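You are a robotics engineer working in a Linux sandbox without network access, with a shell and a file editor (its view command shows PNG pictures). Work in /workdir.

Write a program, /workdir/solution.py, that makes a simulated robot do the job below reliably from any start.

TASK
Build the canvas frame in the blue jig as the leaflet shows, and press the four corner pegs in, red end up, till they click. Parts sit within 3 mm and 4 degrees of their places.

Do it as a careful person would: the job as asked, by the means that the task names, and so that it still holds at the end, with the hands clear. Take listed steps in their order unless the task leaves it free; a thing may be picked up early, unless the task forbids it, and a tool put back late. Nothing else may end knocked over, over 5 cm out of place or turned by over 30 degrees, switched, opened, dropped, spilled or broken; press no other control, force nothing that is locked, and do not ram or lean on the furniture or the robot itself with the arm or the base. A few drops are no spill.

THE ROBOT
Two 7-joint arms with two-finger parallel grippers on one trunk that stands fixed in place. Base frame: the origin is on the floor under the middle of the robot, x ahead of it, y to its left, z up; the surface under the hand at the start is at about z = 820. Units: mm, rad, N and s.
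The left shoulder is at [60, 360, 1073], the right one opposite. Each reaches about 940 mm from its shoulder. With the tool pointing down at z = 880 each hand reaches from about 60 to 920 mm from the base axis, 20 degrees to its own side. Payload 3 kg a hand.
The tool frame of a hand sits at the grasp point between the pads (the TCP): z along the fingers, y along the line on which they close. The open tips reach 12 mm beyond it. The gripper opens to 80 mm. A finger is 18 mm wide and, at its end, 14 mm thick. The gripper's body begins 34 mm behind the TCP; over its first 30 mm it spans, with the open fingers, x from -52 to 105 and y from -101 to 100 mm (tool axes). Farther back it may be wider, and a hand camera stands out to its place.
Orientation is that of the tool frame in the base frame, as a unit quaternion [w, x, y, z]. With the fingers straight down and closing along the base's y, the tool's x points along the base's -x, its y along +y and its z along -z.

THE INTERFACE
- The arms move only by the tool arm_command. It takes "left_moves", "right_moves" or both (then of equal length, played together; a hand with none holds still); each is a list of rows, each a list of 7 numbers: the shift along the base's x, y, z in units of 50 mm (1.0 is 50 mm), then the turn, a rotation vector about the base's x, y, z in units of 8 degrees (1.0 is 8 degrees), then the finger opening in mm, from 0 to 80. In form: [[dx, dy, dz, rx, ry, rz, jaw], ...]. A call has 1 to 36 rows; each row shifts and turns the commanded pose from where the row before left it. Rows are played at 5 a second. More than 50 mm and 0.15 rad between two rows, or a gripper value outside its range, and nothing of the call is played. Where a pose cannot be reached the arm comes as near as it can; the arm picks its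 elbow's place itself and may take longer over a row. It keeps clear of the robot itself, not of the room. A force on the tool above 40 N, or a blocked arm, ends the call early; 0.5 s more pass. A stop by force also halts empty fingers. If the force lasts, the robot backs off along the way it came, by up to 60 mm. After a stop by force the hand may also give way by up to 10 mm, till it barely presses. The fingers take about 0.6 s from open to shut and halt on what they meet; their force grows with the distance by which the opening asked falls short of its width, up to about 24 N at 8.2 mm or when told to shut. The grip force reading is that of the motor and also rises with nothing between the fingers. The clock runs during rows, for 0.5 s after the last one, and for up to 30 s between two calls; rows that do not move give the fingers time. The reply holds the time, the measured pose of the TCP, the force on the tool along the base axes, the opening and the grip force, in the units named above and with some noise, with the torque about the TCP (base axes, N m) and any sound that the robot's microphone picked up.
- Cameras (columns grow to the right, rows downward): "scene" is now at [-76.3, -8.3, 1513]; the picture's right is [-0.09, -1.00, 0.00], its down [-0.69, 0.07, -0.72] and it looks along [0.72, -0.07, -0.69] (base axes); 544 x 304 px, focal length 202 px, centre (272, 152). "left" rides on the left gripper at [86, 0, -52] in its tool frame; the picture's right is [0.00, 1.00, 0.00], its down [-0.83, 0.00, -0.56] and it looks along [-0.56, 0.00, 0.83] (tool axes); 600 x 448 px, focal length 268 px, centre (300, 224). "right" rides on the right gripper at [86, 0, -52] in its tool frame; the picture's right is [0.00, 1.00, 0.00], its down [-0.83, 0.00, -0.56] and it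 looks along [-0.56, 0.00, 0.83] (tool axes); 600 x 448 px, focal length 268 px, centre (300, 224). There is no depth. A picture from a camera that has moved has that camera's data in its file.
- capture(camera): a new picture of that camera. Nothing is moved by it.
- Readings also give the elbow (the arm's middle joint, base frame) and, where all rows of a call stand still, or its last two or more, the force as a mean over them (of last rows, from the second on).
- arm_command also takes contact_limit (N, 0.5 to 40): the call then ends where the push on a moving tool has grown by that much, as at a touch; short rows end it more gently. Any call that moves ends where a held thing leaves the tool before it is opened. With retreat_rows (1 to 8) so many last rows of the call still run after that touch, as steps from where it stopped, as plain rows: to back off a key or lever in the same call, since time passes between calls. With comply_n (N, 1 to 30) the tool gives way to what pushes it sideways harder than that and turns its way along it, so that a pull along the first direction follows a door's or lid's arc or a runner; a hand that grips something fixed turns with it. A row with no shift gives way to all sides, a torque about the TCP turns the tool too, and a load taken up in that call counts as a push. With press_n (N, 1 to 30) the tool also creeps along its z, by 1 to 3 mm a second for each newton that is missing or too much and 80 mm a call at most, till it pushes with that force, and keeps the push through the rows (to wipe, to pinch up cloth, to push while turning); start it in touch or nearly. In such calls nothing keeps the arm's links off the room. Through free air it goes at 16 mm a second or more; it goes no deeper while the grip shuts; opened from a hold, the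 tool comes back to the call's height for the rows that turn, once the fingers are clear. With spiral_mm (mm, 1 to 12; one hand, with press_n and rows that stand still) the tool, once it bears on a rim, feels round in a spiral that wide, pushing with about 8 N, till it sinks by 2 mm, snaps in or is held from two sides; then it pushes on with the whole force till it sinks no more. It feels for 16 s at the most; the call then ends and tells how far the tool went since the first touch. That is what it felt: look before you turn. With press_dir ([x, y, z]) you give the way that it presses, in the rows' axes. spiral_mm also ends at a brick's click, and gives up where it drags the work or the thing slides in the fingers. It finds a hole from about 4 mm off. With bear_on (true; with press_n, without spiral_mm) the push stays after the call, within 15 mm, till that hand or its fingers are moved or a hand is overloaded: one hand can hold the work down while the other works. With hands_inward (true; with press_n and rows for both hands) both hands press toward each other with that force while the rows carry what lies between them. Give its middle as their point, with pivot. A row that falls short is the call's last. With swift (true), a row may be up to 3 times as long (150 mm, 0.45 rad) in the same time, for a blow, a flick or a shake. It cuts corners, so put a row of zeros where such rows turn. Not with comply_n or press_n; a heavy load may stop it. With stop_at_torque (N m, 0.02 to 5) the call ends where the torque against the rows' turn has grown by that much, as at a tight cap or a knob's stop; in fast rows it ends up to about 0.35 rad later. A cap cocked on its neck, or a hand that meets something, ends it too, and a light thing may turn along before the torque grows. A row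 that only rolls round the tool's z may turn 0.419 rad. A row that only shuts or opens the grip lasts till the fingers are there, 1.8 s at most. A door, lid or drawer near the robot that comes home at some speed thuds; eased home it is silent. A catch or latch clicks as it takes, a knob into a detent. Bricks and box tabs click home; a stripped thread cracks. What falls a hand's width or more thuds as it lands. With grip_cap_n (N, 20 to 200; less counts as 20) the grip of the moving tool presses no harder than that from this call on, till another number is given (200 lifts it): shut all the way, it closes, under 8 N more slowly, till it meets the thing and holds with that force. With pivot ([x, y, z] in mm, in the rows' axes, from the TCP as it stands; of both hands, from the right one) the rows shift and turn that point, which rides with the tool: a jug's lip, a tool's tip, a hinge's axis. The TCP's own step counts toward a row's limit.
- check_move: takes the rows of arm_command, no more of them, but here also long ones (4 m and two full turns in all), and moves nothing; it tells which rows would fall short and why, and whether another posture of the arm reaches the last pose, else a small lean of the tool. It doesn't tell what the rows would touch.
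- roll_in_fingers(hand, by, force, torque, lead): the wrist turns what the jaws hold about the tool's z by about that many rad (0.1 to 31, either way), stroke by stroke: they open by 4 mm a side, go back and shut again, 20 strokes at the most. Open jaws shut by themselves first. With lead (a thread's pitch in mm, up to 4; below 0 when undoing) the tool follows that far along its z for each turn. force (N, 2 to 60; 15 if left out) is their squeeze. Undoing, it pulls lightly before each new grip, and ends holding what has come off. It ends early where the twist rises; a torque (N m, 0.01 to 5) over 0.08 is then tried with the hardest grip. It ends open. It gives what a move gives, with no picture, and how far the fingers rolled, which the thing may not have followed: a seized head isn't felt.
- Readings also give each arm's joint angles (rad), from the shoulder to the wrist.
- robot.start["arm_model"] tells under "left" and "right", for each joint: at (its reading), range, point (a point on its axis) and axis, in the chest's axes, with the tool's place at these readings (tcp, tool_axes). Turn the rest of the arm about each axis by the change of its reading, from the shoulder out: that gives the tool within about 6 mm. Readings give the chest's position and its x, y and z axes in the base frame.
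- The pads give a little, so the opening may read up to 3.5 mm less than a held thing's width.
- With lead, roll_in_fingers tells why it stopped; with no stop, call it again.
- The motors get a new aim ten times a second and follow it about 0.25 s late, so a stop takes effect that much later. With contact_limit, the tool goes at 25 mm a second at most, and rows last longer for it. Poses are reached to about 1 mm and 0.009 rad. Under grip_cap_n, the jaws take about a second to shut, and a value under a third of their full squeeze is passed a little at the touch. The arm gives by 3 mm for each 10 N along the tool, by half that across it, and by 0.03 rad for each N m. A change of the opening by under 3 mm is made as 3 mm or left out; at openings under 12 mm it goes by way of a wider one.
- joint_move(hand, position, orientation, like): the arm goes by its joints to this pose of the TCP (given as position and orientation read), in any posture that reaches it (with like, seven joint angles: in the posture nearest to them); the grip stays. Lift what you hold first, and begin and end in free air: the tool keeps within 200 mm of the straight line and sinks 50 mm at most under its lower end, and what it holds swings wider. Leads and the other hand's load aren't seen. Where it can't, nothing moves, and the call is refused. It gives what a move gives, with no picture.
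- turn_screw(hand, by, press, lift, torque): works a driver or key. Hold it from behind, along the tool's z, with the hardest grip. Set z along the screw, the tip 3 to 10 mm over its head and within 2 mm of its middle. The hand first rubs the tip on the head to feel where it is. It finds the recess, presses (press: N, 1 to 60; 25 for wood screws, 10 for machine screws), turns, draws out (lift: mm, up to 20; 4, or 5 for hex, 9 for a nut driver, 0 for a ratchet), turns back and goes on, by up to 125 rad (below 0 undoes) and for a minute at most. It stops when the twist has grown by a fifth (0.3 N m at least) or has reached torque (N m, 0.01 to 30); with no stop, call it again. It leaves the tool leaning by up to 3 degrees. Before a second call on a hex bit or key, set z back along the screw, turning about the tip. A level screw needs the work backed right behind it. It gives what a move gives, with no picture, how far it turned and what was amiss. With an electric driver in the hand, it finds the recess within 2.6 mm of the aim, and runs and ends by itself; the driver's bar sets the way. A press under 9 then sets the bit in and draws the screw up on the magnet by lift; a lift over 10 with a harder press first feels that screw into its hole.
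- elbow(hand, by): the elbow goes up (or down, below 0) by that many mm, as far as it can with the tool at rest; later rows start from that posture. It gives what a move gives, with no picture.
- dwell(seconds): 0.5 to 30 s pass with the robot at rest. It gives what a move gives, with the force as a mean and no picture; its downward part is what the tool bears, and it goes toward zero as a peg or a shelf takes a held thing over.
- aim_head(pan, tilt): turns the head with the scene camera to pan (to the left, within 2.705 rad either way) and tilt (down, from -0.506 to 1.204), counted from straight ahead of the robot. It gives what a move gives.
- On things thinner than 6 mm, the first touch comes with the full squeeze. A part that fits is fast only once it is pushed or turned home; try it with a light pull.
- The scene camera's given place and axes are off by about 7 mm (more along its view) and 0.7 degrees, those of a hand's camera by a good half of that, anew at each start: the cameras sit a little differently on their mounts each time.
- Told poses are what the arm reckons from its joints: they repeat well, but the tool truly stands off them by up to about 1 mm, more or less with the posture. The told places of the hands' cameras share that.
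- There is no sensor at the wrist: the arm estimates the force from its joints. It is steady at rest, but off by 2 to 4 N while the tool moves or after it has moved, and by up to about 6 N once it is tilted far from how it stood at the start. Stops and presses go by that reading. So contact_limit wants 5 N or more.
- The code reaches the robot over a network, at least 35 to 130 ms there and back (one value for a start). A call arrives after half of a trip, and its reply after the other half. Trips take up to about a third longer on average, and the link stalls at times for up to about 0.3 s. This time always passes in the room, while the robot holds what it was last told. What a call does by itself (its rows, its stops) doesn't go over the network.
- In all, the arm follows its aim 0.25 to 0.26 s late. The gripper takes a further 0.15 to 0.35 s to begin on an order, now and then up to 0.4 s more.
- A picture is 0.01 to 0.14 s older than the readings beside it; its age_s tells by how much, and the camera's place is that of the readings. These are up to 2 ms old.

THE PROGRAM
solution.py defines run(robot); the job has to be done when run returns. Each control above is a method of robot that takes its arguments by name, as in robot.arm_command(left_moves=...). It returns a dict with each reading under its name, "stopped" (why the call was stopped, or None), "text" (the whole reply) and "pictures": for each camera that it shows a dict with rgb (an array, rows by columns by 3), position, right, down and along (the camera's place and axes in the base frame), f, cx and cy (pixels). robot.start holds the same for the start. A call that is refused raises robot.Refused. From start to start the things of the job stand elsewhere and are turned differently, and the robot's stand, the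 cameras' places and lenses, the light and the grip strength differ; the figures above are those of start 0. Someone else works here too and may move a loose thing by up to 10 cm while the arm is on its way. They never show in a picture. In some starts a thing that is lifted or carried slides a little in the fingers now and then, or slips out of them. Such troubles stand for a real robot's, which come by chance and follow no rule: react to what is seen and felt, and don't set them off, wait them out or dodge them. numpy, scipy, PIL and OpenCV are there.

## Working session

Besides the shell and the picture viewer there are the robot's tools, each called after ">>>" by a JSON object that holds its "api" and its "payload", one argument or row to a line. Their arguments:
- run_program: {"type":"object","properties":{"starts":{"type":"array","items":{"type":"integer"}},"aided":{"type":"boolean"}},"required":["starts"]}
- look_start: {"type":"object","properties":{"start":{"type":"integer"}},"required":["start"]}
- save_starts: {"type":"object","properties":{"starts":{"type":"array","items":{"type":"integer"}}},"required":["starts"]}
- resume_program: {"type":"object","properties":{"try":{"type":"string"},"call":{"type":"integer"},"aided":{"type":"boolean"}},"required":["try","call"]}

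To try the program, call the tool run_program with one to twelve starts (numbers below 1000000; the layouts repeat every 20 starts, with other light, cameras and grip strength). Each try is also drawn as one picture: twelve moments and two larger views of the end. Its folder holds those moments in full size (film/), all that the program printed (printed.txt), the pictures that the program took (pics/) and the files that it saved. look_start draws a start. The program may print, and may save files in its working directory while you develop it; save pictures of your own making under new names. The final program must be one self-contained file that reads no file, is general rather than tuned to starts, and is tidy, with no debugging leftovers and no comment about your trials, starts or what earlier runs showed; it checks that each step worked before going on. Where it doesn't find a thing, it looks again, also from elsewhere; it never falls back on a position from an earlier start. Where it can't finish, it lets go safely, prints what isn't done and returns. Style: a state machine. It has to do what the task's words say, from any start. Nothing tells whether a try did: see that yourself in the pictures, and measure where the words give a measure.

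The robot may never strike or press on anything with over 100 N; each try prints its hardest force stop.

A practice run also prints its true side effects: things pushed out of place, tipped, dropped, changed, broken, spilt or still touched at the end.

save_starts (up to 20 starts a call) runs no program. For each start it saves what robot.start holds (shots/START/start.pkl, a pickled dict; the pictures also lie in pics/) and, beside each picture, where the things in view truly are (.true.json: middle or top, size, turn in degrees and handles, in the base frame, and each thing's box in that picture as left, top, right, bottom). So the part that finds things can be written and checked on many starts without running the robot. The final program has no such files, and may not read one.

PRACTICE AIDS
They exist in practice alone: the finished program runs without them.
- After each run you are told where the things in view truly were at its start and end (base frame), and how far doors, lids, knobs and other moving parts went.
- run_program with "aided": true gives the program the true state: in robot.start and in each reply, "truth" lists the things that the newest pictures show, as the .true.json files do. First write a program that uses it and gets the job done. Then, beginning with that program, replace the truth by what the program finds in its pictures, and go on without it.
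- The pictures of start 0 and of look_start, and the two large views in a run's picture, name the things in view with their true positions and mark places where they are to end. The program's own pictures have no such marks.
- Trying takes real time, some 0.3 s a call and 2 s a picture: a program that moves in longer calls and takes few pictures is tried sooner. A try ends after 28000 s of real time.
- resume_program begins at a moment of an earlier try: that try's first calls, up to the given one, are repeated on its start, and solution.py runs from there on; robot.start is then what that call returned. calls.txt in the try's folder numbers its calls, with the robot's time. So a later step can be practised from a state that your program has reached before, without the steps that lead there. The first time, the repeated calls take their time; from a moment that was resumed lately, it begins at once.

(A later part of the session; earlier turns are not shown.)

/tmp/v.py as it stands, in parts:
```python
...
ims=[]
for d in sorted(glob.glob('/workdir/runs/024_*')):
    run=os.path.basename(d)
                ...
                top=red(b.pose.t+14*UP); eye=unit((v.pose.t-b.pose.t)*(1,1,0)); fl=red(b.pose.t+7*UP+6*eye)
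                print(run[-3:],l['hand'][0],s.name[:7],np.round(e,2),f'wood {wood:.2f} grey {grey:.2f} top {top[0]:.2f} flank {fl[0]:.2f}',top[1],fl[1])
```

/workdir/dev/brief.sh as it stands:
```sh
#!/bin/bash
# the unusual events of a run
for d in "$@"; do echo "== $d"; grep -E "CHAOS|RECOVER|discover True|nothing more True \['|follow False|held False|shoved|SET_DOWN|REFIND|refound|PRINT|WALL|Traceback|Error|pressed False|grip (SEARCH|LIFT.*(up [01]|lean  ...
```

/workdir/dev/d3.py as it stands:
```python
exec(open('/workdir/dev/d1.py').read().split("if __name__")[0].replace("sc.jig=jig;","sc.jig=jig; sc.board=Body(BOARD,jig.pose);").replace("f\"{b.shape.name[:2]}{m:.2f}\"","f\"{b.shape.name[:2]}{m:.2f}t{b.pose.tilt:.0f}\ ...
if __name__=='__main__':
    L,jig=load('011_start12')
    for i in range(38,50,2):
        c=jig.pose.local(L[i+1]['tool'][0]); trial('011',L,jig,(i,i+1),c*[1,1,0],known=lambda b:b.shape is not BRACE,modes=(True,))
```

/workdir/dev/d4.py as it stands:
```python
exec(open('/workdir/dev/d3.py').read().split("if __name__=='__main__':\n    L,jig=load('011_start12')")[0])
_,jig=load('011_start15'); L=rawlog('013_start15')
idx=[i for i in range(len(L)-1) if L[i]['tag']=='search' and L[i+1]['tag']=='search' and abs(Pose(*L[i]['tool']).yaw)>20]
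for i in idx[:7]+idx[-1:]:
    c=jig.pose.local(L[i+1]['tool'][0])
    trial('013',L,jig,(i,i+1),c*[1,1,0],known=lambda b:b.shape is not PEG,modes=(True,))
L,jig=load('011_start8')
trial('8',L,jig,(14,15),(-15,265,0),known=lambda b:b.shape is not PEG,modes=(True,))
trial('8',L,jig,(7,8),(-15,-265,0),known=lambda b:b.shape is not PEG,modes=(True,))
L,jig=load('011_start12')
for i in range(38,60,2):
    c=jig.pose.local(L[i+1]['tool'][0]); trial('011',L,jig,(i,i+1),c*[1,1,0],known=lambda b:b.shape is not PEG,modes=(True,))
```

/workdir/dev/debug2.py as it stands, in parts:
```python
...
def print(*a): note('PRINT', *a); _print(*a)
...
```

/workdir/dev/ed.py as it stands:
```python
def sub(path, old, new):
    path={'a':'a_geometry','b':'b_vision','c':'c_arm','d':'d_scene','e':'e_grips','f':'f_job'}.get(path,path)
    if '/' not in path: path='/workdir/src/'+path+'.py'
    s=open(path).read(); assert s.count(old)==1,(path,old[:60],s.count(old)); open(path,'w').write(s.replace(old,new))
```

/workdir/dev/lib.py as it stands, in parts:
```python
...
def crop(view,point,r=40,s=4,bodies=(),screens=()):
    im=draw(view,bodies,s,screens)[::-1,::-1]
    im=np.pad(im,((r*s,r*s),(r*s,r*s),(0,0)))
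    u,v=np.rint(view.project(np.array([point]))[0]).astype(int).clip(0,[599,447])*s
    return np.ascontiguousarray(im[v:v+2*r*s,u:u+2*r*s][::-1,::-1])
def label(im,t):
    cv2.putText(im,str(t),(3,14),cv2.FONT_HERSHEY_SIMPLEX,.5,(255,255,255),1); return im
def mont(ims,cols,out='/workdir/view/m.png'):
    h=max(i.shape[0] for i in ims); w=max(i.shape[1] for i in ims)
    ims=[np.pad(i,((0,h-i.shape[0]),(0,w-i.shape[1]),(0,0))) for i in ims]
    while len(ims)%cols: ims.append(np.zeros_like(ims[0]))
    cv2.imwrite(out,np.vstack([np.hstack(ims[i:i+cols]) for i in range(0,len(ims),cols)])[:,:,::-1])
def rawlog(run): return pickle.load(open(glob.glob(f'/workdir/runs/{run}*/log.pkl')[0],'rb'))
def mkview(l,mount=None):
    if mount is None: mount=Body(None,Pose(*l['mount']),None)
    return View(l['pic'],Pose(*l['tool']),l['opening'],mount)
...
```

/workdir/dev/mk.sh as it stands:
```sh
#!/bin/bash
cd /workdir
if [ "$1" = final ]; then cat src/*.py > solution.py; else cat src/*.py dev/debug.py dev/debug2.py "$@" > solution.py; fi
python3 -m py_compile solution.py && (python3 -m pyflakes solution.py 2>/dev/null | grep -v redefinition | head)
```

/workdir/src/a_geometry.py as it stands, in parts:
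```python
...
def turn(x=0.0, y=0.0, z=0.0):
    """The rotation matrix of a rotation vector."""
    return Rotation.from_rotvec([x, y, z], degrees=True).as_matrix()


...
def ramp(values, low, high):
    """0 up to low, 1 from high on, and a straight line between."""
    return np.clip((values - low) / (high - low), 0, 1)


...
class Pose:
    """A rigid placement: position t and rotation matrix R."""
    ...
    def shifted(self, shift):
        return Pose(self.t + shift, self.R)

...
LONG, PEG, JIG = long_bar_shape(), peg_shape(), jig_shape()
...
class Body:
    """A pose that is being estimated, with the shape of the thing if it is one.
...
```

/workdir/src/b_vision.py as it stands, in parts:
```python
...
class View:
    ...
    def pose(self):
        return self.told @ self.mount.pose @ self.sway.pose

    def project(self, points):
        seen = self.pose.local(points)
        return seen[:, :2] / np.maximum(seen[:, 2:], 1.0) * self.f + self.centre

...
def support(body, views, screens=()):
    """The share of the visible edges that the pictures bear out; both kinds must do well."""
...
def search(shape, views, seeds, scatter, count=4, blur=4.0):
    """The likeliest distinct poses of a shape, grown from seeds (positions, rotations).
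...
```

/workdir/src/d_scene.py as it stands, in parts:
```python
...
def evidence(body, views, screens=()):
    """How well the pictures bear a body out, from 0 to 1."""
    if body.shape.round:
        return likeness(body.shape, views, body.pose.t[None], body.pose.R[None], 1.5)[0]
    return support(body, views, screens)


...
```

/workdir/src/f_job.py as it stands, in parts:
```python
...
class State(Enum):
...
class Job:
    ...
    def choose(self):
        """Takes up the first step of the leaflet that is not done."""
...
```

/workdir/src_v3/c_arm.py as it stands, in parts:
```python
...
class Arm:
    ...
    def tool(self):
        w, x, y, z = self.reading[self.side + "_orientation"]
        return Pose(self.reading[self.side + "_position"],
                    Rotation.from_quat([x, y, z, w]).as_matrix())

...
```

```bash
cd /workdir; W=165 dev/brief.sh runs/025_* | grep -v "WALL\|PRINT\|END\|RECOVER" | head -120; grep -h "END" runs/025_*/out.txt | cut -c1-300
```

```text
== runs/025_start30
[85]   CHAOS drop at [ 73.4 -50.   47.4]
[94]   discover True long  [61.4 13.5 18.4] y90.4 t2.0 m0.89 | lo[61 13 19]y-90t2
[121]   grip LIFT [50.5  0.  14. ] up 2 w 73.7 73.2 yaw 0 lean 2
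[151]   CHAOS drop at [-73.8 -51.   47.4]
[164]   discover True long  [-75.6  26.   16.4] y90.6 t3.5 m0.88 | lo[-75  26  17]y-90t3
[195]   grip LIFT [-50.5   0.   14. ] up 2 w 73.7 73.2 yaw 0 lean 3
[283]   CHAOS drop at [ -14.8 -183.2   44.2]
[289]   discover True short [  -2.  -191.1    3.3] y30.0 t0.3 m0.94 | sh[  -2 -191    4]y30t0
[462]   CHAOS drop at [  6.6 280.   54.9]
[470]   discover True peg [ 13.3 286.6   8. ] y-0.0 t0.0 m0.88 | pe[ 14 286   9]y-90t0
== runs/025_start33
[86]   CHAOS drop at [ 3.9 20.1 47.1]
[94]   discover True long  [-9.3 94.3  9.3] y89.8 t0.6 m0.90 | lo[-10  94  11]y-90t0
[155]   CHAOS drop at [-75.9  83.8  47.5]
[162]   discover True long  [-76.3 165.7  17.8] y90.1 t6.8 m0.81 | lo[-77 165  19]y-90t7
[194]   grip LIFT [-50.5   0.   14. ] up 2 w 73.7 73.1 yaw 0 lean 7
[229]   CHAOS drop at [ -15.1 -132.5   44.9]
[242]   discover True cross [   2.6 -142.8    8. ] y174.6 t11.4 m0.84 | cr[   3 -142   10]y-5t13
[269]   grip LIFT [15.  0.  7.] up 2 w 26.0 25.5 yaw -5 lean 8
[396]   CHAOS drop at [ 56.  -86.5  54.5]
[405]   discover True peg [ 45.5 -76.7  14.2] y-0.0 t0.0 m0.87 | pe[ 46 -76  16]y-90t0
[459]   CHAOS drop at [-41.7  24.3  53.9]
[466]   discover True peg [-37.   42.8  14.1] y-0.0 t0.0 m0.89 | pe[-37  43  16]y-90t0
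[580]   follow False peg [-74.  104.1  15.5] y-0.3 t0.0 m0.40 | pe[-74 104  16]y-90t0
== runs/025_start34
[78]   CHAOS drop at [ -9.6 259.4  47.6]
[86]   discover True long  [ -9.3 230.2   6.6] y90.1 t1.7 m0.87 | lo[ -9 229   7]y-90t2
[149]   CHAOS drop at [-76.9 140.8  47.1]
[157]   discover True long  [-77.3 208.2  14.9] y90.1 t5.4 m0.85 | lo[-77 208  15]y-90t5
[189]   grip LIFT [-50.5   0.   14. ] up 2 w 73.7 73.4 yaw 0 lean 5
[339]   CHAOS drop at [-10.6  39.2  54.4]
[347]   discover True peg [-10.8  51.9  14.1] y-0.0 t0.0 m0.89 | pe[-11  52  15]y-90t0
[438]   CHAOS drop at [ 35.7 261.3  54.8]
[447]   discover True peg [ 42.5 268.7   8.2] y-0.0 t0.0 m0.86 | pe[ 42 268   9]y-90t0
[503]   CHAOS drop at [-74.6 104.8  55.1]
[510]   discover True peg [-72.2 115.8  32.2] y-0.0 t0.0 m0.88 | pe[-71 116  33]y-90t0
== runs/025_start37
[84]   CHAOS drop at [-10.   86.4  47.1]
[91]   discover True long  [ -9.6 164.7   8. ] y90.0 t2.5 m0.82 | lo[-10 164   9]y-90t2
[122]   grip LIFT [-50.5   0.   14. ] up 2 w 73.7 73.2 yaw 0 lean 2
[213]   CHAOS drop at [ -14.5 -152.3   44.1]
[220]   discover True short [  -4.7 -166.     7.7] y27.4 t4.7 m0.94 | sh[  -5 -166    8]y27t4
[245]   grip LIFT [-15.   0.   7.] up 2 w 32.0 31.6 yaw 28 lean 4
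[390]   CHAOS drop at [ 64.9 110.7  54.3]
[399]   discover True peg [-17.  171.7   0.2] y-122.7 t90.0 m0.82 | pe[-17 171   1]y148t90
[415]   grip SEARCH [8. 0. 0.] up 0 w 28.0 39.7 yaw 139 lean 0
[426]   discover True peg [-17.4 172.2   0.2] y-125.6 t90.0 m0.70 | pe[-17 171   1]y148t90
[437]   grip LIFT [8. 0. 0.] up 0 w 28.0 27.3 yaw -37 lean 0
[438]   held False m-0.00 [0. 0. 0.] [0. 0. 0.] w 27.3 | err[-0.1  0.5 -1.7] t90
[442] SET_DOWN far left peg l #253 pic81
[442]   held False m-0.00 [0. 0. 0.] [0. 0. 0.] w 27.3 | err[ 0.5  0.3 -1.6] t90
[464]   grip LIFT [11.  0.  6.] up 0 w 12.0 10.5 yaw 2 lean 40
[472] SET_DOWN far left peg l #271 pic87
[498]   held False m0.41 [ 0.  -0.  -0.2] [-0.   0.1 -0. ] w 10.8 | err[ 2.4 -0.2 -1.6] t0
[529] SET_DOWN far left peg l #306 pic98
[529]   held False m0.26 [ 0.  0. -0.] [0. 0. 0.] w 10.8 | err[ 2.1 -0.6  3.9] t5
[586]   CHAOS drop at [-21.4 234.9  53.9]
[593]   discover True peg [-18.  249.1   8.2] y-0.0 t0.0 m0.86 | pe[-18 249   9]y-90t0
[610]   held False m0.41 [-0.1  0.   0.1] [ 0.2  0.1 -0. ] w 10.8 | err[ 0.3  0.3 -1.1] t0
== runs/025_start38
[87]   CHAOS drop at [ -8.9 259.9  47.5]
[95]   discover True long  [ -7.1 227.7   7.1] y89.8 t1.9 m0.82 | lo[ -8 227   8]y-90t2
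[125]   grip LIFT [50.5  0.  14. ] up 2 w 73.7 73.0 yaw 0 lean 2
[160]   CHAOS drop at [-74.4 -48.9  47.5]
[167]   discover True long  [-74.7   0.4   9.5] y89.7 t0.8 m0.82 | lo[-74   0  11]y-90t0
[273]   CHAOS drop at [ -16.8 -104.4   44.8]
[281]   discover True short [ -0.9 -98.8  19.1] y15.9 t1.3 m0.78 | sh[  0 -99  20]y16t0
[332]   grip LIFT [ 0.  0. 13.] up 2 w 12.0 10.6 yaw 0 lean 15
[466]   CHAOS drop at [-56.3 145.   55.1]
[474]   discover True peg [-40.3 166.3   0.3] y-136.6 t90.0 m0.66 | pe[-42 166   2]y-46t90
[486]   grip LIFT [8. 0. 0.] up 0 w 12.0 10.2 yaw 45 lean 0
[488]   held False m0.44 [0. 0. 0.] [0. 0. 0.] w 10.2 | err[-0.3  0.3 -2.4] t90
[492] SET_DOWN near left peg l #267 pic82
[510]   grip LIFT [11.  0.  6.] up 0 w 12.0 10.6 yaw -1 lean 40
[512]   held False m0.44 [0. 0. 0.] [0. 0. 0.] w 10.6 | err[-0.7  1.  -2.8] t89
[519] SET_DOWN near left peg l #283 pic87
== runs/025_start39
[81]   CHAOS drop at [-9.4 68.6 46.4]
[89]   discover True long  [ -7.4 143.    8.6] y89.9 t2.7 m0.90 | lo[ -8 143   9]y-90t3
[120]   grip LIFT [-50.5   0.   14. ] up 2 w 73.7 73.0 yaw 0 lean 3
[154]   CHAOS drop at [-74.3  45.3  46.8]
[162]   discover True long  [-76.  109.7  20.8] y89.8 t5.6 m0.86 | lo[-76 109  22]y-90t6
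[195]   grip LIFT [-50.5   0.   14. ] up 2 w 73.7 73.0 yaw 0 lean 5
[227]   CHAOS drop at [ -15.  -246.3   44.3]
[240]   discover True cross [  -3.8 -277.1    7.1] y154.9 t3.4 m0.87 | cr[  -3 -277    8]y-25t4
[265]   grip LIFT [15.  0.  7.] up 2 w 26.0 25.3 yaw -25 lean 4
[303]   CHAOS drop at [ -15.  -116.    47.7]
[310]   discover True short [  -3.2 -133.6    9.9] y29.6 t8.0 m0.87 | sh[  -3 -133   11]y29t8
[336]   grip LIFT [-15.   0.   7.] up 2 w 32.0 31.2 yaw 30 lean 8
[450]   CHAOS drop at [-35.4  47.5  53.7]
[458]   discover True peg [-33.4  61.4  14.1] y-0.0 t0.0 m0.88 | pe[-34  61  15]y-90t0
[513]   CHAOS drop at [ -9.1 188.1  54.2]
[522]   discover True peg [ -8.4 202.8   8.2] y-0.0 t0.0 m0.87 | pe[-10 202   9]y-90t0
[578]   CHAOS drop at [-72.7 104.5  54.6]
[586]   discover True peg [-145.9  102.7  -25.8] y-14.5 t90.0 m0.72 | pe[-147  102  -25]y-105t90
[596]   grip LIFT [8. 0. 6.] up 0 w 12.0 10.3 yaw -14 lean 0
[598]   held False m0.44 [0. 0. 0.] [0. 0. 0.] w 10.3 | err[ 1.5  0.1 -1.2] t90
[607] SET_DOWN near left peg l #327 pic102
[607]   held False m0.43 [0. 0. 0.] [0. 0. 0.] w 10.3 | err[-1.2  0.4 -0.5] t90
[630]   grip LIFT [11.  0.  6.] up 0 w 12.0 10.3 yaw -2 lean 40
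[640] SET_DOWN near left peg l #343 pic107
[508]   END lo[-74   0  10]y-90t0 sh[ -1 104  10]y0t0 lo[74  0 10]y-90t0 sh[  -1 -104   10]y0t0 cr[ 0  0 10]y0t0 pe[ 74 104  15]y-91t2 pe[  74 -104   15]y-90t0
[581]   END lo[-74   0  11]y-90t0 sh[  0 104  11]y0t0 lo[74  0 11]y-90t0 sh[  -1 -104   11]y0t0 cr[-1  0 11]y0t0 pe[ 73 104  16]y-89t2 pe[  73 -104   16]y-90t2
[547]   END lo[-74   1  10]y-90t0 sh[  0 104  10]y0t0 lo[74  0 10]y-90t0 sh[  -1 -103   10]y0t0 cr[ 0  1 10]y0t0 pe[-74 104  15]y-90t0 pe[ 74 105  15]y-90t0 pe[ -74 -103   15]y-90t2 pe[  73 -103   15]y-92t3
[638]   END lo[-74   0  10]y-90t0 sh[  0 104  10]y0t0 lo[74  0 10]y-90t0 sh[   0 -104   10]y0t0 cr[ 0  0 10]y0t0 pe[ 74 104  15]y-75t1 pe[  74 -104   15]y-90t0
[563]   END lo[-74   0  11]y-90t0 sh[ -1 104  11]y0t0 lo[74  0 11]y-90t0 sh[   0 -104   11]y0t0 cr[ 0  0 11]y0t0 pe[ 74 103  16]y-91t1 pe[  74 -104   16]y-90t0
[686]   END lo[-74   0  10]y-90t0 sh[  0 104  10]y0t0 lo[74  0 10]y-90t0 sh[  -1 -104   10]y0t0 cr[ 0  0 10]y0t0 pe[ 74 104  15]y-90t1 pe[  74 -104   15]y-91t0
```

```bash
cd /workdir/dev; cat > /tmp/v2.py <<'EOF'
exec(open('/workdir/dev/lib.py').read())
import re
def jig_of(run):
    d=glob.glob(f'/workdir/runs/{run}*')[0]
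    c=[l for l in open(d+'/out.txt') if 'calib ' in l][-1]
    m=re.search(r'True \[(.*?)\] (\S+)',c)
    return Body(JIG,Pose([float(x) for x in m.group(1).split()],turn(z=float(m.group(2)))),(1,1,1,.05,.05,.3))
if __name__=='__main__':
  ims=[];ims2=[];ims3=[]
  for run in ['025_start33','024_start123','024_start129','024_start127','025_start37','025_start30']:
    L=rawlog(run); jig=jig_of(run)
    l=[l for l in L if l['tag']=='inspect'][0]; v=mkview(l)
    p=jig.pose((-74,104,28)); u,w=np.rint(v.project(np.array([p]))[0]).astype(int)
    print(run,v.smooth[w,u],v.redness[w,u])
    sl=np.s_[max(w-25,0):w+25,max(u-25,0):u+25]
    f=lambda a:cv2.resize(np.ascontiguousarray(a[sl][::-1,::-1]),None,fx=4,fy=4,interpolation=cv2.INTER_NEAREST)
    ims.append(f(v.rgb.astype(np.uint8))); ims2.append(f(np.dstack([np.clip(v.redness*170,0,255).astype(np.uint8)]*3))); ims3.append(f(np.dstack([(v.scarlet*255).astype(np.uint8)]*3)))
  mont(ims+ims2+ims3,6)
EOF
python3 /tmp/v2.py
```

```text
025_start33 [241.77 100.07  69.51] 0.8557782
024_start123 [249.22 117.4   85.83] 0.95464796
024_start129 [238.77  84.1   54.21] 1.0039036
024_start127 [253.99 110.67  73.26] 1.2055086
025_start37 [249.34  78.26  42.65] 1.3374485
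025_start30 [254.67  98.29  58.18] 1.3211064
```

View /workdir/view/m.png

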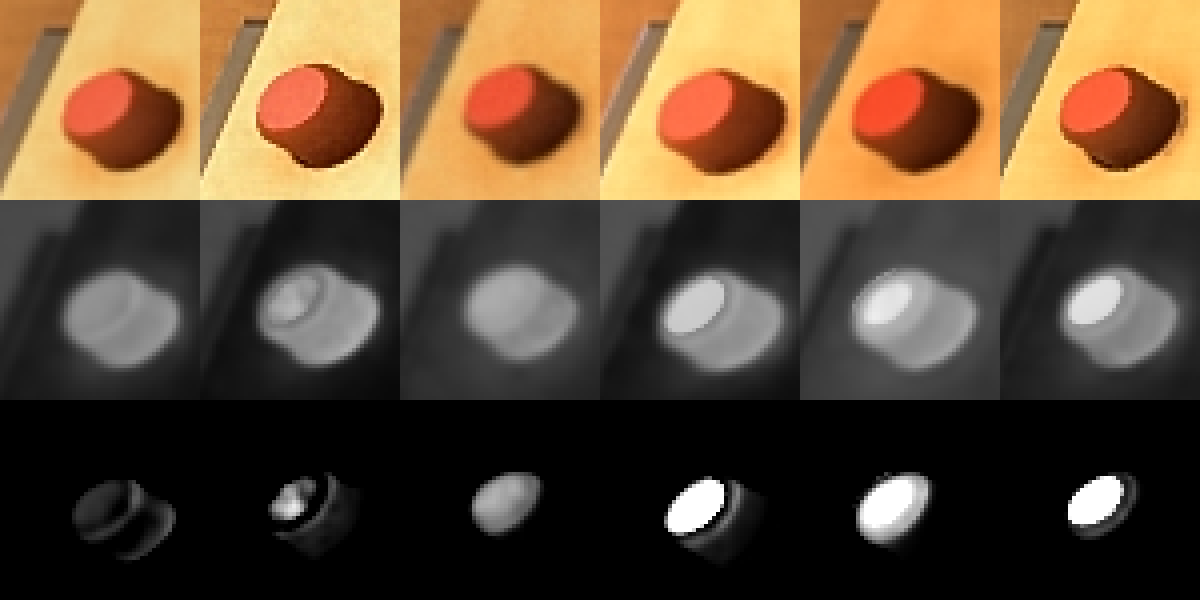

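```bash
cd /workdir/dev; cat > /tmp/e.py <<'EOF'
from ed import sub
sub('b','''        red, green, _ = cv2.split(''','''        red, green, blue = cv2.split(''')
sub('b','''        overexposed = ramp(red, 250, 258) * ramp(self.redness, 0.53, 0.62)
        self.redness += 0.4 * overexposed
''','''        pinkness = self.redness - 0.5 * np.log(green / blue)
        self.redness += 0.4 * ramp(red, 215, 245) * ramp(pinkness, 0.3, 0.45)   # overexposed red
''')
EOF
PYTHONPATH=. python3 /tmp/e.py; python3 /tmp/v2.py; sed -i "s#runs/024_\*#runs/02[45]_*#; s#run\[-3:\]#run[-2:]#" /tmp/v.py; python3 /tmp/v.py | cut -c1-30 | paste - - - -; python3 d4.py > /tmp/d4_new.txt 2>&1; cut -c1-200 /tmp/d4_new.txt
```

```text
025_start33 [241.77 100.07  69.51] 1.2557782
024_start123 [249.22 117.4   85.83] 1.128901
024_start129 [238.77  84.1   54.21] 1.390493
024_start127 [253.99 110.67  73.26] 1.2055086
025_start37 [249.34  78.26  42.65] 1.5176433
025_start30 [254.67  98.29  58.18] 1.3211064
20 l near ri [0.9  0.89 0.19] 	20 l near le [0.9  0.87 0.19] 	20 l far rig [0.83 0.71 0.14] 	20 l far lef [0.89 0.82 0.2 ] 
21 l near ri [0.9 0.9 0.2] woo	21 l near le [0.9  0.81 0.14] 	21 l far rig [0.9  0.87 0.19] 	21 l far lef [0.9  0.86 0.18] 
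22 l near ri [0.9  0.9  0.19] 	22 l near le [0.9  0.86 0.19] 	22 l far rig [0.87 0.7  0.15] 	22 l far lef [0.9  0.84 0.18] 
23 l near ri [0.9  0.9  0.19] 	23 l near le [0.9  0.87 0.14] 	23 l far rig [0.89 0.81 0.18] 	23 l far lef [0.9  0.86 0.2 ] 
24 l near ri [0.9  0.88 0.19] 	24 l near le [0.9  0.81 0.18] 	24 l far rig [0.88 0.71 0.17] 	24 l far lef [0.9  0.81 0.19] 
25 l near ri [0.9  0.89 0.2 ] 	25 l near le [0.9  0.9  0.22] 	25 l far rig [0.88 0.57 0.18] 	25 l far lef [0.86 0.76 0.19] 
26 l near ri [0.89 0.89 0.2 ] 	26 l near le [0.9  0.86 0.23] 	26 l far rig [0.84 0.75 0.14] 	26 l far lef [0.89 0.87 0.19] 
27 l near ri [0.89 0.89 0.22] 	27 l near le [0.9  0.8  0.11] 	27 l far rig [0.89 0.77 0.18] 	27 l far lef [0.88 0.72 0.13] 
28 l near ri [0.89 0.87 0.21] 	28 l near le [0.9  0.89 0.19] 	28 l far rig [0.88 0.7  0.17] 	28 l far lef [0.88 0.83 0.19] 
29 l near ri [0.88 0.85 0.17] 	29 l near le [0.9  0.84 0.18] 	29 l far rig [0.8  0.5  0.15] 	29 l far lef [0.88 0.73 0.17] 
30 l near ri [0.9  0.89 0.19] 	30 l near le [0.9  0.81 0.19] 	30 l far rig [0.86 0.71 0.17] 	30 l far lef [0.88 0.78 0.17] 
33 l near ri [0.9  0.9  0.19] 	33 l near le [0.9  0.81 0.18] 	33 l far rig [0.87 0.49 0.18] 	33 l far lef [0.89 0.71 0.18] 
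34 l near ri [0.89 0.87 0.2 ] 	34 l near le [0.9  0.9  0.21] 	34 l far rig [0.89 0.52 0.18] 	34 l far lef [0.89 0.84 0.18] 
37 l near ri [0.9  0.88 0.2 ] 	37 l near le [0.9  0.9  0.21] 	37 l far rig [0.89 0.68 0.18] 	37 l far lef [0.89 0.87 0.2 ] 
38 l near ri [0.89 0.89 0.19] 	38 l near le [0.9 0.9 0.2] woo	38 l far rig [0.88 0.78 0.18] 	38 l far lef [0.88 0.68 0.17] 
39 l near ri [0.9  0.9  0.21] 	39 l near le [0.9  0.88 0.19] 	39 l far rig [0.89 0.78 0.17] 	39 l far lef [0.88 0.84 0.19] 
013 (3, 4) pe0.75t0(1.3) /pe0.20t7X | 2s
013 (14, 15) pe0.87t0(2.1) pe0.87t0(3.3) pe0.87t0(1.3) /pe0.26t104X | 5s
013 (25, 26) pe0.83t0(0.8) /pe0.19t12X | 2s
013 (27, 28) pe0.85t0(0.9) /pe0.15t7X | 2s
013 (29, 30) pe0.88t0(1.4) pe0.87t0(2.9) pe0.74t0(3.3) /pe0.34t6X | 4s
013 (31, 32) pe0.83t0(1.0) /pe0.17t11X | 2s
013 (33, 34) pe0.86t0(0.4) /pe0.16t11X | 2s
013 (112, 113) pe0.82t0(0.9) pe0.71t90(1.0) /pe0.30t134X | 3s
8 (14, 15) pe0.88t0(0.6) pe0.87t0(1.1) pe0.87t0(1.0) pe0.87t0(1.1) / | 5s
8 (7, 8) /pe0.14t11X | 1s
011 (38, 39) /pe0.18t7X | 1s
011 (40, 41) /pe0.24t3X | 1s
011 (42, 43) /pe0.23t136X | 1s
011 (44, 45) /pe0.22t66X | 1s
011 (46, 47) pe0.81t0(2.0) /pe0.41t96X | 2s
011 (48, 49) /pe0.33t93X | 1s
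011 (50, 51) /pe0.11t4X | 1s
011 (52, 53) pe0.87t0(0.6) pe0.87t0(1.4) pe0.85t0(0.9) /pe0.07t15X | 4s
011 (54, 55) /pe0.25t0X | 1s
011 (56, 57) pe0.86t0(0.7) pe0.86t0(0.7) pe0.85t0(0.4) pe0.82t0(0.9) / | 4s
011 (58, 59) /pe0.34t10X | 1s
```

View /workdir/view/m.png

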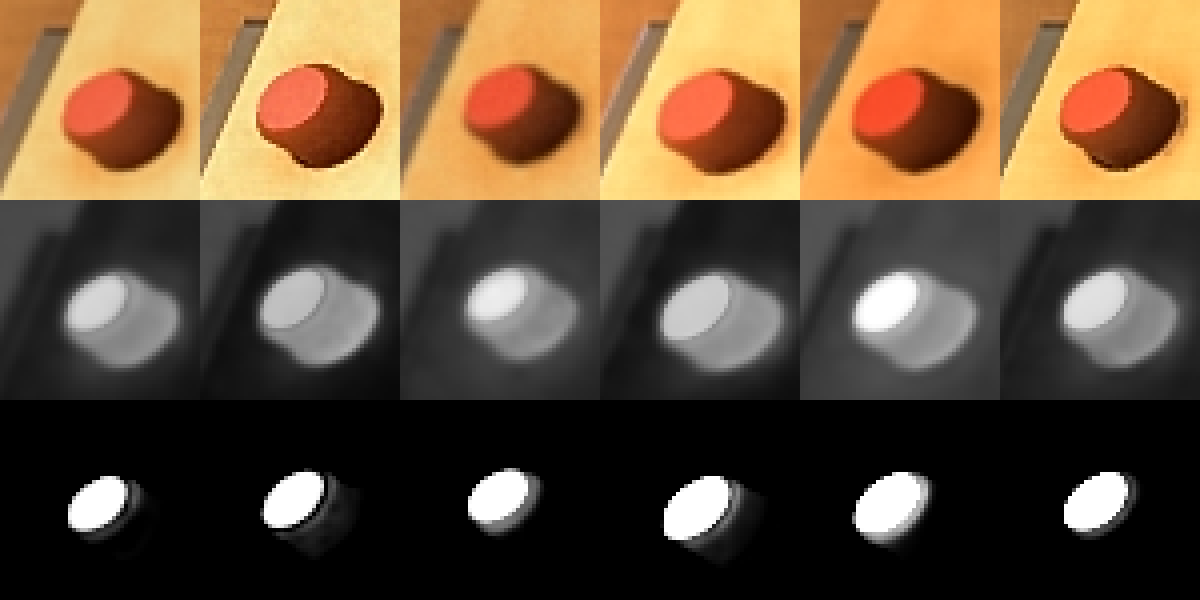

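```bash
cd /workdir; awk '/CHAOS drop at \[ 64.9/{f=1} f' runs/025_start37/out.txt | cut -c1-170 | grep -v "ALL\|nothing more" | head -110
```

```text
[390]   CHAOS drop at [ 64.9 110.7  54.3]
[390] RECOVER far left peg l #223 pic72
[393] SEARCH far left peg l #225 pic72
[399]   discover True peg [-17.  171.7   0.2] y-122.7 t90.0 m0.82 | pe[-17 171   1]y148t90
[399] APPROACH far left peg l #229 pic74
[403]   follow True peg [-16.9 172.3   0.2] y59.4 t90.0 m0.72 | pe[-17 171   1]y148t90
[405]   follow True peg [-17.5 171.9   0. ] y-124.6 t90.0 m0.70 | pe[-17 171   1]y148t90
[405] GRASP far left peg l #233 pic76
[415]   grip SEARCH [8. 0. 0.] up 0 w 28.0 39.7 yaw 139 lean 0
[415] SEARCH far left peg l #237 pic76
[426]   discover True peg [-17.4 172.2   0.2] y-125.6 t90.0 m0.70 | pe[-17 171   1]y148t90
[426] APPROACH far left peg l #243 pic78
[430]   follow True peg [-17.6 171.7   0. ] y-125.8 t90.0 m0.71 | pe[-17 171   1]y148t90
[431]   follow True peg [-17.4 171.8   0.1] y-126.4 t90.0 m0.68 | pe[-17 171   1]y148t90
[431] GRASP far left peg l #247 pic80
[437]   grip LIFT [8. 0. 0.] up 0 w 28.0 27.3 yaw -37 lean 0
[437] LIFT far left peg l #250 pic80
[438]   held False m-0.00 [0. 0. 0.] [0. 0. 0.] w 27.3 | err[-0.1  0.5 -1.7] t90
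[438] CARRY far left peg l #252 pic81
[442]   carried peg [-54.6 260.3  21.4] y-179.9 t90.0 aside [-54.9 260.   -0. ] yaw -90 lean 0
[442] SET_DOWN far left peg l #253 pic81
[442]   held False m-0.00 [0. 0. 0.] [0. 0. 0.] w 27.3 | err[ 0.5  0.3 -1.6] t90
[446]   lowered [-54.5 260.9  -0.5] miss [-0.4 -0.9 -2. ] [ 0.2 -0.  -0.1] F [-1.1, -0.1, 0.0] | pe[-54 260   1]y-81t90
[446] RELEASE far left peg l #255 pic82
[450]   follow True peg [-54.7 260.3   8. ] y-179.4 t92.6 m0.59 | pe[-54 251   1]y-87t90
[450] APPROACH far left peg l #258 pic83
[456]   follow True peg [-55.  251.5   7.2] y-176.0 t91.1 m0.61 | pe[-54 251   1]y-87t90
[457]   follow True peg [-55.  251.1   0.1] y-177.5 t90.0 m0.61 | pe[-54 251   1]y-87t90
[459]   follow True peg [-54.5 251.    0.2] y-177.6 t90.0 m0.62 | pe[-54 251   1]y-87t90
[459] GRASP far left peg l #265 pic86
[464]   grip LIFT [11.  0.  6.] up 0 w 12.0 10.5 yaw 2 lean 40
[464] LIFT far left peg l #268 pic86
[466]   held True m0.67 [ 1.4  0.  -1.5] [-0.1 -0.1  0.1] w 10.5 | err[-0.5 -0.   0.5] t90
[466] CARRY far left peg l #270 pic87
[472]   carried peg [-73.8  49.5  46.8] y179.9 t0.2 aside [-74.  50.  32.] yaw 0 lean 50
[472] SET_DOWN far left peg l #271 pic87
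[472]   held True m0.63 [-1.2  0.1  1. ] [-0.  0.  0.] w 10.5 | err[0.8 0.6 0.1] t0
[474]   lowered [-73.5  49.8  32.7] miss [-0.4  0.3 -3.2] [0.1 0.6 0.1] F [0.5, 0.9, 1.2] | pe[-74  50  33]y-86t1
[474] RELEASE far left peg l #273 pic88
[477]   follow True peg [-73.1  49.8  32.2] y-0.0 t0.0 m0.55 | pe[-74  50  33]y-86t0
[477] APPROACH far left peg l #276 pic89
[482]   follow True peg [-72.4  49.4  32.2] y-0.0 t0.0 m0.89 | pe[-74  50  33]y-86t0
[483]   follow True peg [-71.9  49.5  32.2] y-0.0 t0.0 m0.88 | pe[-74  50  33]y-86t0
[483] GRASP far left peg l #281 pic91
[488]   grip LIFT [ 0.  0. 13.] up 2 w 12.0 10.8 yaw 0 lean 0
[488] LIFT far left peg l #284 pic91
[490]   held True m0.56 [ 0.2 -0.   1.5] [ 0.   0.3 -0. ] w 10.8 | err[ 2.5 -0.4 -2.3] t0
[490] CARRY far left peg l #286 pic92
[495]   carried peg [ 74.7 104.5  52.4] y-0.2 t0.1 aside False yaw 0 lean 0
[495] INSERT far left peg l #287 pic92
[495]   held True m0.45 [ 0.  -0.  -0.2] [-0.   0.1 -0. ] w 10.8 | err[ 2.7 -0.5 -2.4] t0
[495]   sight miss [ -0.5  -0.4 -31.7] [-0.   0.   0.2] goal [ 74.2 104.1  20.9]
[498]   held False m0.41 [ 0.  -0.  -0.2] [-0.   0.1 -0. ] w 10.8 | err[ 2.4 -0.2 -1.6] t0
[498]   sight miss [ -0.1   0.6 -15.3] [-0.  -0.   0.2] goal [ 74.2 104.3  21.2]
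[502]   lowered [ 74.6 104.4  30.7] miss [ -0.3  -0.  -12.6] [-0.  -0.  -0.2] F [-0.4, -0.2, -0.4] | pe[ 72 104  33]y-85t2
[512]    call 293 the left tool went since the first touch: [4.0, -0.7, -12.9] stopped in row 2 (left hand): it sank and bears again, or is held from
[512] RELEASE far left peg l #293 pic94
[515]   follow True peg [ 79.3 103.6  19.9] y-0.0 t0.0 m0.88 | pe[ 75 104  22]y-75t6
[515] APPROACH far left peg l #296 pic95
[516]   follow True peg [ 77.8 103.6  19.5] y-0.0 t0.0 m0.87 | pe[ 75 104  22]y-75t6
[518]   follow True peg [ 77.7 103.4  19.7] y-0.0 t0.0 m0.88 | pe[ 75 104  22]y-75t6
[518] GRASP far left peg l #300 pic97
[523]   grip LIFT [ 0.  0. 13.] up 2 w 12.0 10.8 yaw 0 lean 0
[523] LIFT far left peg l #303 pic97
[524]   held True m0.65 [-0.2 -0.1 -5.8] [ 0.1 -0.   0. ] w 10.8 | err[2.  0.5 3.2] t6
[524] CARRY far left peg l #305 pic98
[529]   carried peg [-73.   50.4  47.8] y-0.1 t0.2 aside [-74.  50.  32.] yaw 0 lean 0
[529] SET_DOWN far left peg l #306 pic98
[529]   held False m0.26 [ 0.  0. -0.] [0. 0. 0.] w 10.8 | err[ 2.1 -0.6  3.9] t5
[532]   lowered [-73.1  49.5  36.7] miss [-0.8  0.6 -7.2] [ 0.2 -0.1 -0.5] F [-1.2, 0.4, 0.3] | pe[-75  50  33]y-74t5
[534]   lowered [-73.3  49.4  36.7] miss [-0.7  0.6 -7.2] [-0.2  0.3 -0. ] F [-0.5, -0.6, -0.5] | pe[-76  50  33]y-75t5
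[534] RELEASE far left peg l #309 pic99
[537]   follow True peg [-74.   49.8  32. ] y-0.0 t0.0 m0.87 | pe[-77  50  33]y-75t0
[537] APPROACH far left peg l #312 pic100
[538]   follow True peg [-75.7  49.6  32.1] y-0.0 t0.0 m0.88 | pe[-77  50  33]y-75t0
[539]   follow True peg [-75.7  49.6  32.1] y-0.0 t0.0 m0.89 | pe[-77  50  33]y-75t0
[539] GRASP far left peg l #316 pic102
[545]   grip LIFT [ 0.  0. 13.] up 2 w 12.0 10.8 yaw 0 lean 0
[545] LIFT far left peg l #319 pic102
[546]   held True m0.67 [-0.1  0.1 -0.1] [0.1 0.  0. ] w 10.8 | err[ 0.8 -0.3 -0.8] t0
[546] CARRY far left peg l #321 pic103
[551]   carried peg [ 74.3 104.5  54.2] y-0.1 t0.0 aside False yaw 0 lean 0
[551] INSERT far left peg l #322 pic103
[551]   held True m0.74 [ 0.  -0.1  0.1] [0.1 0.2 0. ] w 10.8 | err[ 0.3  0.4 -0.9] t0
[551]   sight miss [ -0.7  -0.2 -33.4] [ 0.1 -0.2  0. ] goal [ 73.5 104.2  20.7]
[553]   held True m0.76 [-0.  -0.   0.1] [0.2 0.3 0. ] w 10.8 | err[ 0.2 -0.2 -1.1] t0
[553]   sight miss [  0.3   0.5 -15. ] [ 0.1 -0.3  0.1] goal [ 73.5 104.3  20.9]
[556]   lowered [ 73.7 104.6  20.8] miss [-0.2 -0.3 -2.9] [0.2 0.  0.1] F [-1.7, -0.4, 6.5] | pe[ 73 104  22]y-75t1
[556] RELEASE far left peg l #327 pic105
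[561]   follow True peg [ 73.8 104.6  20.7] y-0.0 t0.0 m0.89 | pe[ 73 104  22]y-75t1
[561] PRESS far left peg l #331 pic106
[566]    call 334 heard: snap
[568]   pressed True peg [ 73.7 104.6  15. ] y-0.0 t0.0 | pe[ 74 104  15]y-75t1
[568] APPROACH near left peg l #336 pic106
[572]   follow True peg [ 80.7 345.2   7.6] y-0.0 t0.0 m0.84 | pe[ 80 345   9]y-90t0
[574]   follow True peg [ 81.  345.1   7.2] y-0.0 t0.0 m0.85 | pe[ 80 345   9]y-90t0
[574] GRASP near left peg l #341 pic108
[580]   grip LIFT [ 0.  0. 13.] up 2 w 12.0 10.8 yaw 0 lean 0
[580] LIFT near left peg l #344 pic108
[581]   held True m0.86 [-0.   0.  -1.1] [0.1 0.1 0. ] w 10.8 | err[ 0.7  0.1 -1.1] t0
[581] CARRY near left peg l #346 pic109
[586]   CHAOS drop at [-21.4 234.9  53.9]
[586] RECOVER near left peg l #347 pic109
[588] SEARCH near left peg l #349 pic109
[593]   discover True peg [-18.  249.1   8.2] y-0.0 t0.0 m0.86 | pe[-18 249   9]y-90t0
[593] APPROACH near left peg l #353 pic111
[596]   follow True peg [-17.6 248.5   8.2] y-0.0 t0.0 m0.86 | pe[-18 249   9]y-90t0
[597]   follow True peg [-17.4 248.5   8.2] y-0.0 t0.0 m0.87 | pe[-18 249   9]y-90t0
[597] GRASP near left peg l #357 pic113
[603]   grip LIFT [ 0.  0. 13.] up 2 w 12.0 10.8 yaw 0 lean 0
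```

```bash
cd /workdir/dev; cat > /tmp/v3.py <<'EOF'
exec(open('/tmp/v2.py').read().split("if __name__")[0])
run='025_start37'; L=rawlog(run); jig=jig_of(run)
ims=[]
for i in (88,89,90,91,92,93,94,95,96,97,98,101):
    l=L[i]; v=mkview(l)
    T=sorted([t for t in l['truth'] if t['name']=='corner peg'],key=lambda t:np.linalg.norm(np.array(t['centre'])-v.tool.t))[0]
    b=Body(PEG,Pose(np.array(T['centre'])+[0,0,-1.0]))
    ims.append(label(crop(v,b.pose.t,40,3,[b]),i))
    print(i,l['tag'],[round(float(evidence(Body(PEG,b.pose.shifted((dx,0,0))),[v])),2) for dx in (-2,0,2,4)],[round(float(support(Body(PEG,b.pose.shifted((dx,0,0))),[v])),2) for dx in (-2,0,2,4)])
mont(ims,6)
EOF
python3 /tmp/v3.py
```

```text
88 release [0.47, 0.52, 0.54, 0.54] [0.26, 0.24, 0.27, 0.26]
89 approach [0.65, 0.87, 0.86, 0.44] [0.27, 0.39, 0.25, 0.19]
90 approach [0.74, 0.88, 0.86, 0.39] [0.26, 0.4, 0.23, 0.11]
91 lift [0.77, 0.86, 0.85, 0.25] [0.09, 0.36, 0.09, 0.03]
92 insert [0.28, 0.16, 0.12, 0.0] [0.03, 0.43, 0.08, 0.0]
93 insert [0.51, 0.78, 0.74, 0.37] [0.05, 0.08, 0.24, 0.0]
94 release [0.16, 0.67, 0.88, 0.89] [0.11, 0.13, 0.28, 0.28]
95 approach [0.06, 0.68, 0.87, 0.87] [0.13, 0.22, 0.34, 0.24]
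96 approach [0.16, 0.77, 0.88, 0.73] [0.11, 0.19, 0.21, 0.18]
97 lift [0.47, 0.32, 0.27, 0.01] [0.03, 0.0, 0.12, 0.18]
98 set_down [0.12, 0.7, 0.61, 0.46] [0.1, 0.12, 0.04, 0.0]
101 approach [0.7, 0.89, 0.9, 0.51] [0.17, 0.41, 0.28, 0.17]
```

View /workdir/view/m.png

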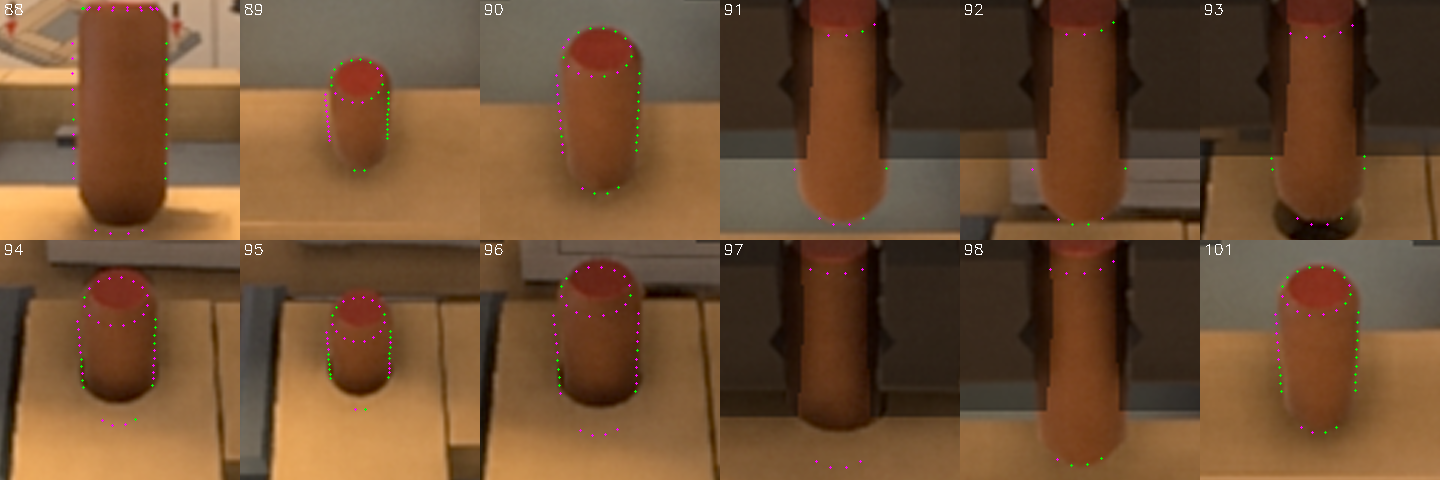

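```bash
cd /workdir/dev; cat > /tmp/e.py <<'EOF'
from ed import sub
sub('d','''np.linalg.norm(offset[:2]) < 3.5 and offset[2] < 14 and angle < 12''','''np.linalg.norm(offset[:2]) < 6 and offset[2] < 12 and angle < 12''')
EOF
PYTHONPATH=. python3 /tmp/e.py; cd ..; sed -n 290,299p runs/025_start37/calls.txt; python3 dev/mkresume.py 025_start37 297 > dev/_r37.py; cat dev/_r37.py | cut -c1-900
```

```text
290 498.1 s capture
291 500.5 s arm_command
292 502.0 s arm_command
293 511.6 s arm_command
294 513.4 s arm_command
295 514.7 s arm_command
296 514.7 s capture
297 516.1 s arm_command
298 516.1 s capture
299 517.6 s arm_command


def _resumed(self):
    sc = self.scene
    sc.jig = Body(JIG, Pose([571.0642220661584, -50.005018626917014, 850.972544449519], np.array([[0.999999843502258, 0.0005545346859322599, -7.407254096362236e-05], [-0.0005545339349293454, 0.9999998461944438, 1.0158902306393187e-05], [7.40781630345539e-05, -1.0117824978936855e-05, 0.9999999972050276]])), (1, 1, 1, .05, .05, .3)); sc.board = Body(BOARD, sc.jig.pose)
    M = {'left': ([-1.822669957866679, -41.33189287965717, -89.00766947230319], [[0.9999987441647709, -0.0006174196111294518, -0.0014596101895623143], [0.0006200919772489541, 0.9999981312161575, 0.0018311335650150126], [0.0014584768840927385, -0.0018320363579814323, 0.9999972582402217]]), 'right': ([-0.20856146171060844, -45.57226555095681, -87.2086601087794], [[0.9999712210344383, 9.784553097494512e-05, -0.00758600877580646], [-0.00010738359837946666, 0.9999992043020497, -0.001256926422434419], [0.007585879755001621, 0.001257704862311878, 0.9999704358663924]])}
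    for arm in self.arms:
        arm.mount = Body(None, Pose(M[arm.side][0], np.array(M[arm.side][1]))); arm.opening = 0.0 if arm.width < 3 else min(80.0, arm.width)
    self.arms.sort(key=lambda a: np.linalg.norm(a.tool.t - sc.jig.pose.t))
    for n, c, yaw in [('SHORT', [571.0, 54.0, 861.0], 0.0), ('SHORT', [571.0, -154.0, 861.0], 0.0), ('BRACE', [571.0, -50.0, 861.0], 0.0), ('PEG', [651.0, 295.0, 860.0], -90.0), ('PEG', [497.0, 0.0, 884.0], -86.0), ('PEG', [497.0, -155.0, 866.0], -90.0), ('PEG', [646.0, -154.0, 866.0], -90.0), ('LONG', [497.0, -50.0, 861.0], -90.0), ('LONG', [645.0, -50.0, 861.0], -90.0)]:
        sc.parts.append(Body(globals()[n], Pose(np.array(c) + (0, 0, -1.03), turn(z=0 if n == 'PEG' else yaw))))
    sc.rack = Body(RACK, sc.jig.pose @ Pose((80, 267, 0)))
    self.arm.move(self.arm.tool.shifted(30 * UP))
    return State.CHOOSE
Job.find_jig = _resumed
```

```bash
cd /workdir; sed -i "s/('PEG', \[497.0, 0.0, 884.0\], -86.0)/('PEG', [650.3, 53.6, 872.0], -86.0)/" dev/_r37.py; python3 - <<'EOF'
s=open('/workdir/dev/_r37.py').read()
s=s.replace("    return State.CHOOSE","    self.choose()\n    for k in (5, 6): sc.slots[k].done = True\n    return State.CHOOSE")
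open('/workdir/dev/_r37.py','w').write(s)
EOF
dev/mk.sh dev/_r37.py
```

```text
(no output)
```

>>> {"api": "resume_program", "payload": {
  "try": "025_start37",
  "call": 296,
  "aided": true
}}

```text
start 37: the program ran to its end; ended at 574 s after 44 calls; force stops 0; side effects: none; picture: runs/026_start37/film.png
truly, at the start (base frame, mm): squaring jig middle [571.0, -50.0, 855.0], turned -90.0 degrees; long frame bar middle [493.0, 218.0, 855.0], turned -90.0 degrees; short frame bar middle [571.0, -240.0, 855.0], turned 0.0 degrees; long frame bar middle [568.0, 218.0, 855.0], turned -90.0 degrees; short frame bar middle [571.0, -390.0, 855.0], turned 0.0 degrees; cross brace middle [571.0, -315.0, 855.0], turned 0.0 degrees; corner peg middle [651.0, 295.0, 860.0], turned -90.0 degrees; corner peg middle [651.0, 243.0, 860.0], turned -90.0 degrees; corner peg middle [651.0, 191.0, 860.0], turned -90.0 degrees; corner peg middle [651.0, 139.0, 860.0], turned -90.0 degrees; sponge middle [523.0, -525.0, 838.0]; tube cap middle [488.0, 371.0, 841.0], turned 91.0 degrees; tube cap middle [536.0, 371.0, 841.0], turned 91.0 degrees; canvas frame leaflet middle [779.0, -139.0, 963.0], turned -92.0 degrees; tube cap middle [584.0, 371.0, 841.0], turned 91.0 degrees; muller middle [723.0, 335.0, 872.0], turned -90.0 degrees
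truly, at the end (base frame, mm): squaring jig middle [571.0, -50.0, 855.0], turned -90.0 degrees; long frame bar middle [497.0, -50.0, 861.0], turned -90.0 degrees; short frame bar middle [571.0, 54.0, 861.0], turned 0.0 degrees; long frame bar middle [645.0, -50.0, 861.0], turned -90.0 degrees; short frame bar middle [571.0, -154.0, 861.0], turned 0.0 degrees; cross brace middle [571.0, -50.0, 861.0], turned 0.0 degrees; corner peg middle [645.0, 54.0, 866.0], turned -75.0 degrees; corner peg middle [645.0, -154.0, 866.0], turned -90.0 degrees; sponge middle [523.0, -525.0, 838.0]; paint rag middle [521.0, -648.0, 821.0], its own corners [[453.0, -574.0, 821.0], [449.0, -712.0, 821.0], [587.0, -720.0, 821.0], [590.0, -582.0, 821.0]], 100% lying open; muller middle [723.0, 335.0, 872.0], turned -90.0 degrees; hair dryer power switch middle [734.0, -627.0, 884.0], turned to -0.0 degrees (shut 0.0, open 50.0); studio bench spare tubes drawer middle [533.0, -528.0, 659.0], slid to 0.0 (shut 0.0, open 523.0); hair dryer middle [739.0, -685.0, 852.0], turned -90.0 degrees; washing beaker middle [856.0, 515.0, 930.0], turned -90.0 degrees; studio bench oil tubes drawer middle [533.0, 678.0, 659.0], slid to 0.0 (shut 0.0, open 523.0)
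truly, parts that move: hair dryer power switch turns from 0 (shut) to 50 (open) degrees: -0 at the start, -0 to -0 on the way, -0 at the end; studio bench spare tubes drawer slides from 0 (shut) to 523 (open) mm: 0 at the start, 0 to 0 on the way, 0 at the end; brush washer start button slides from 0 (shut) to 4 (open) mm: -0 at the start, -0 to -0 on the way, -0 at the end; studio bench oil tubes drawer slides from 0 (shut) to 523 (open) mm: 0 at the start, 0 to 0 on the way, 0 at the end
The frame is built and pegged.
```

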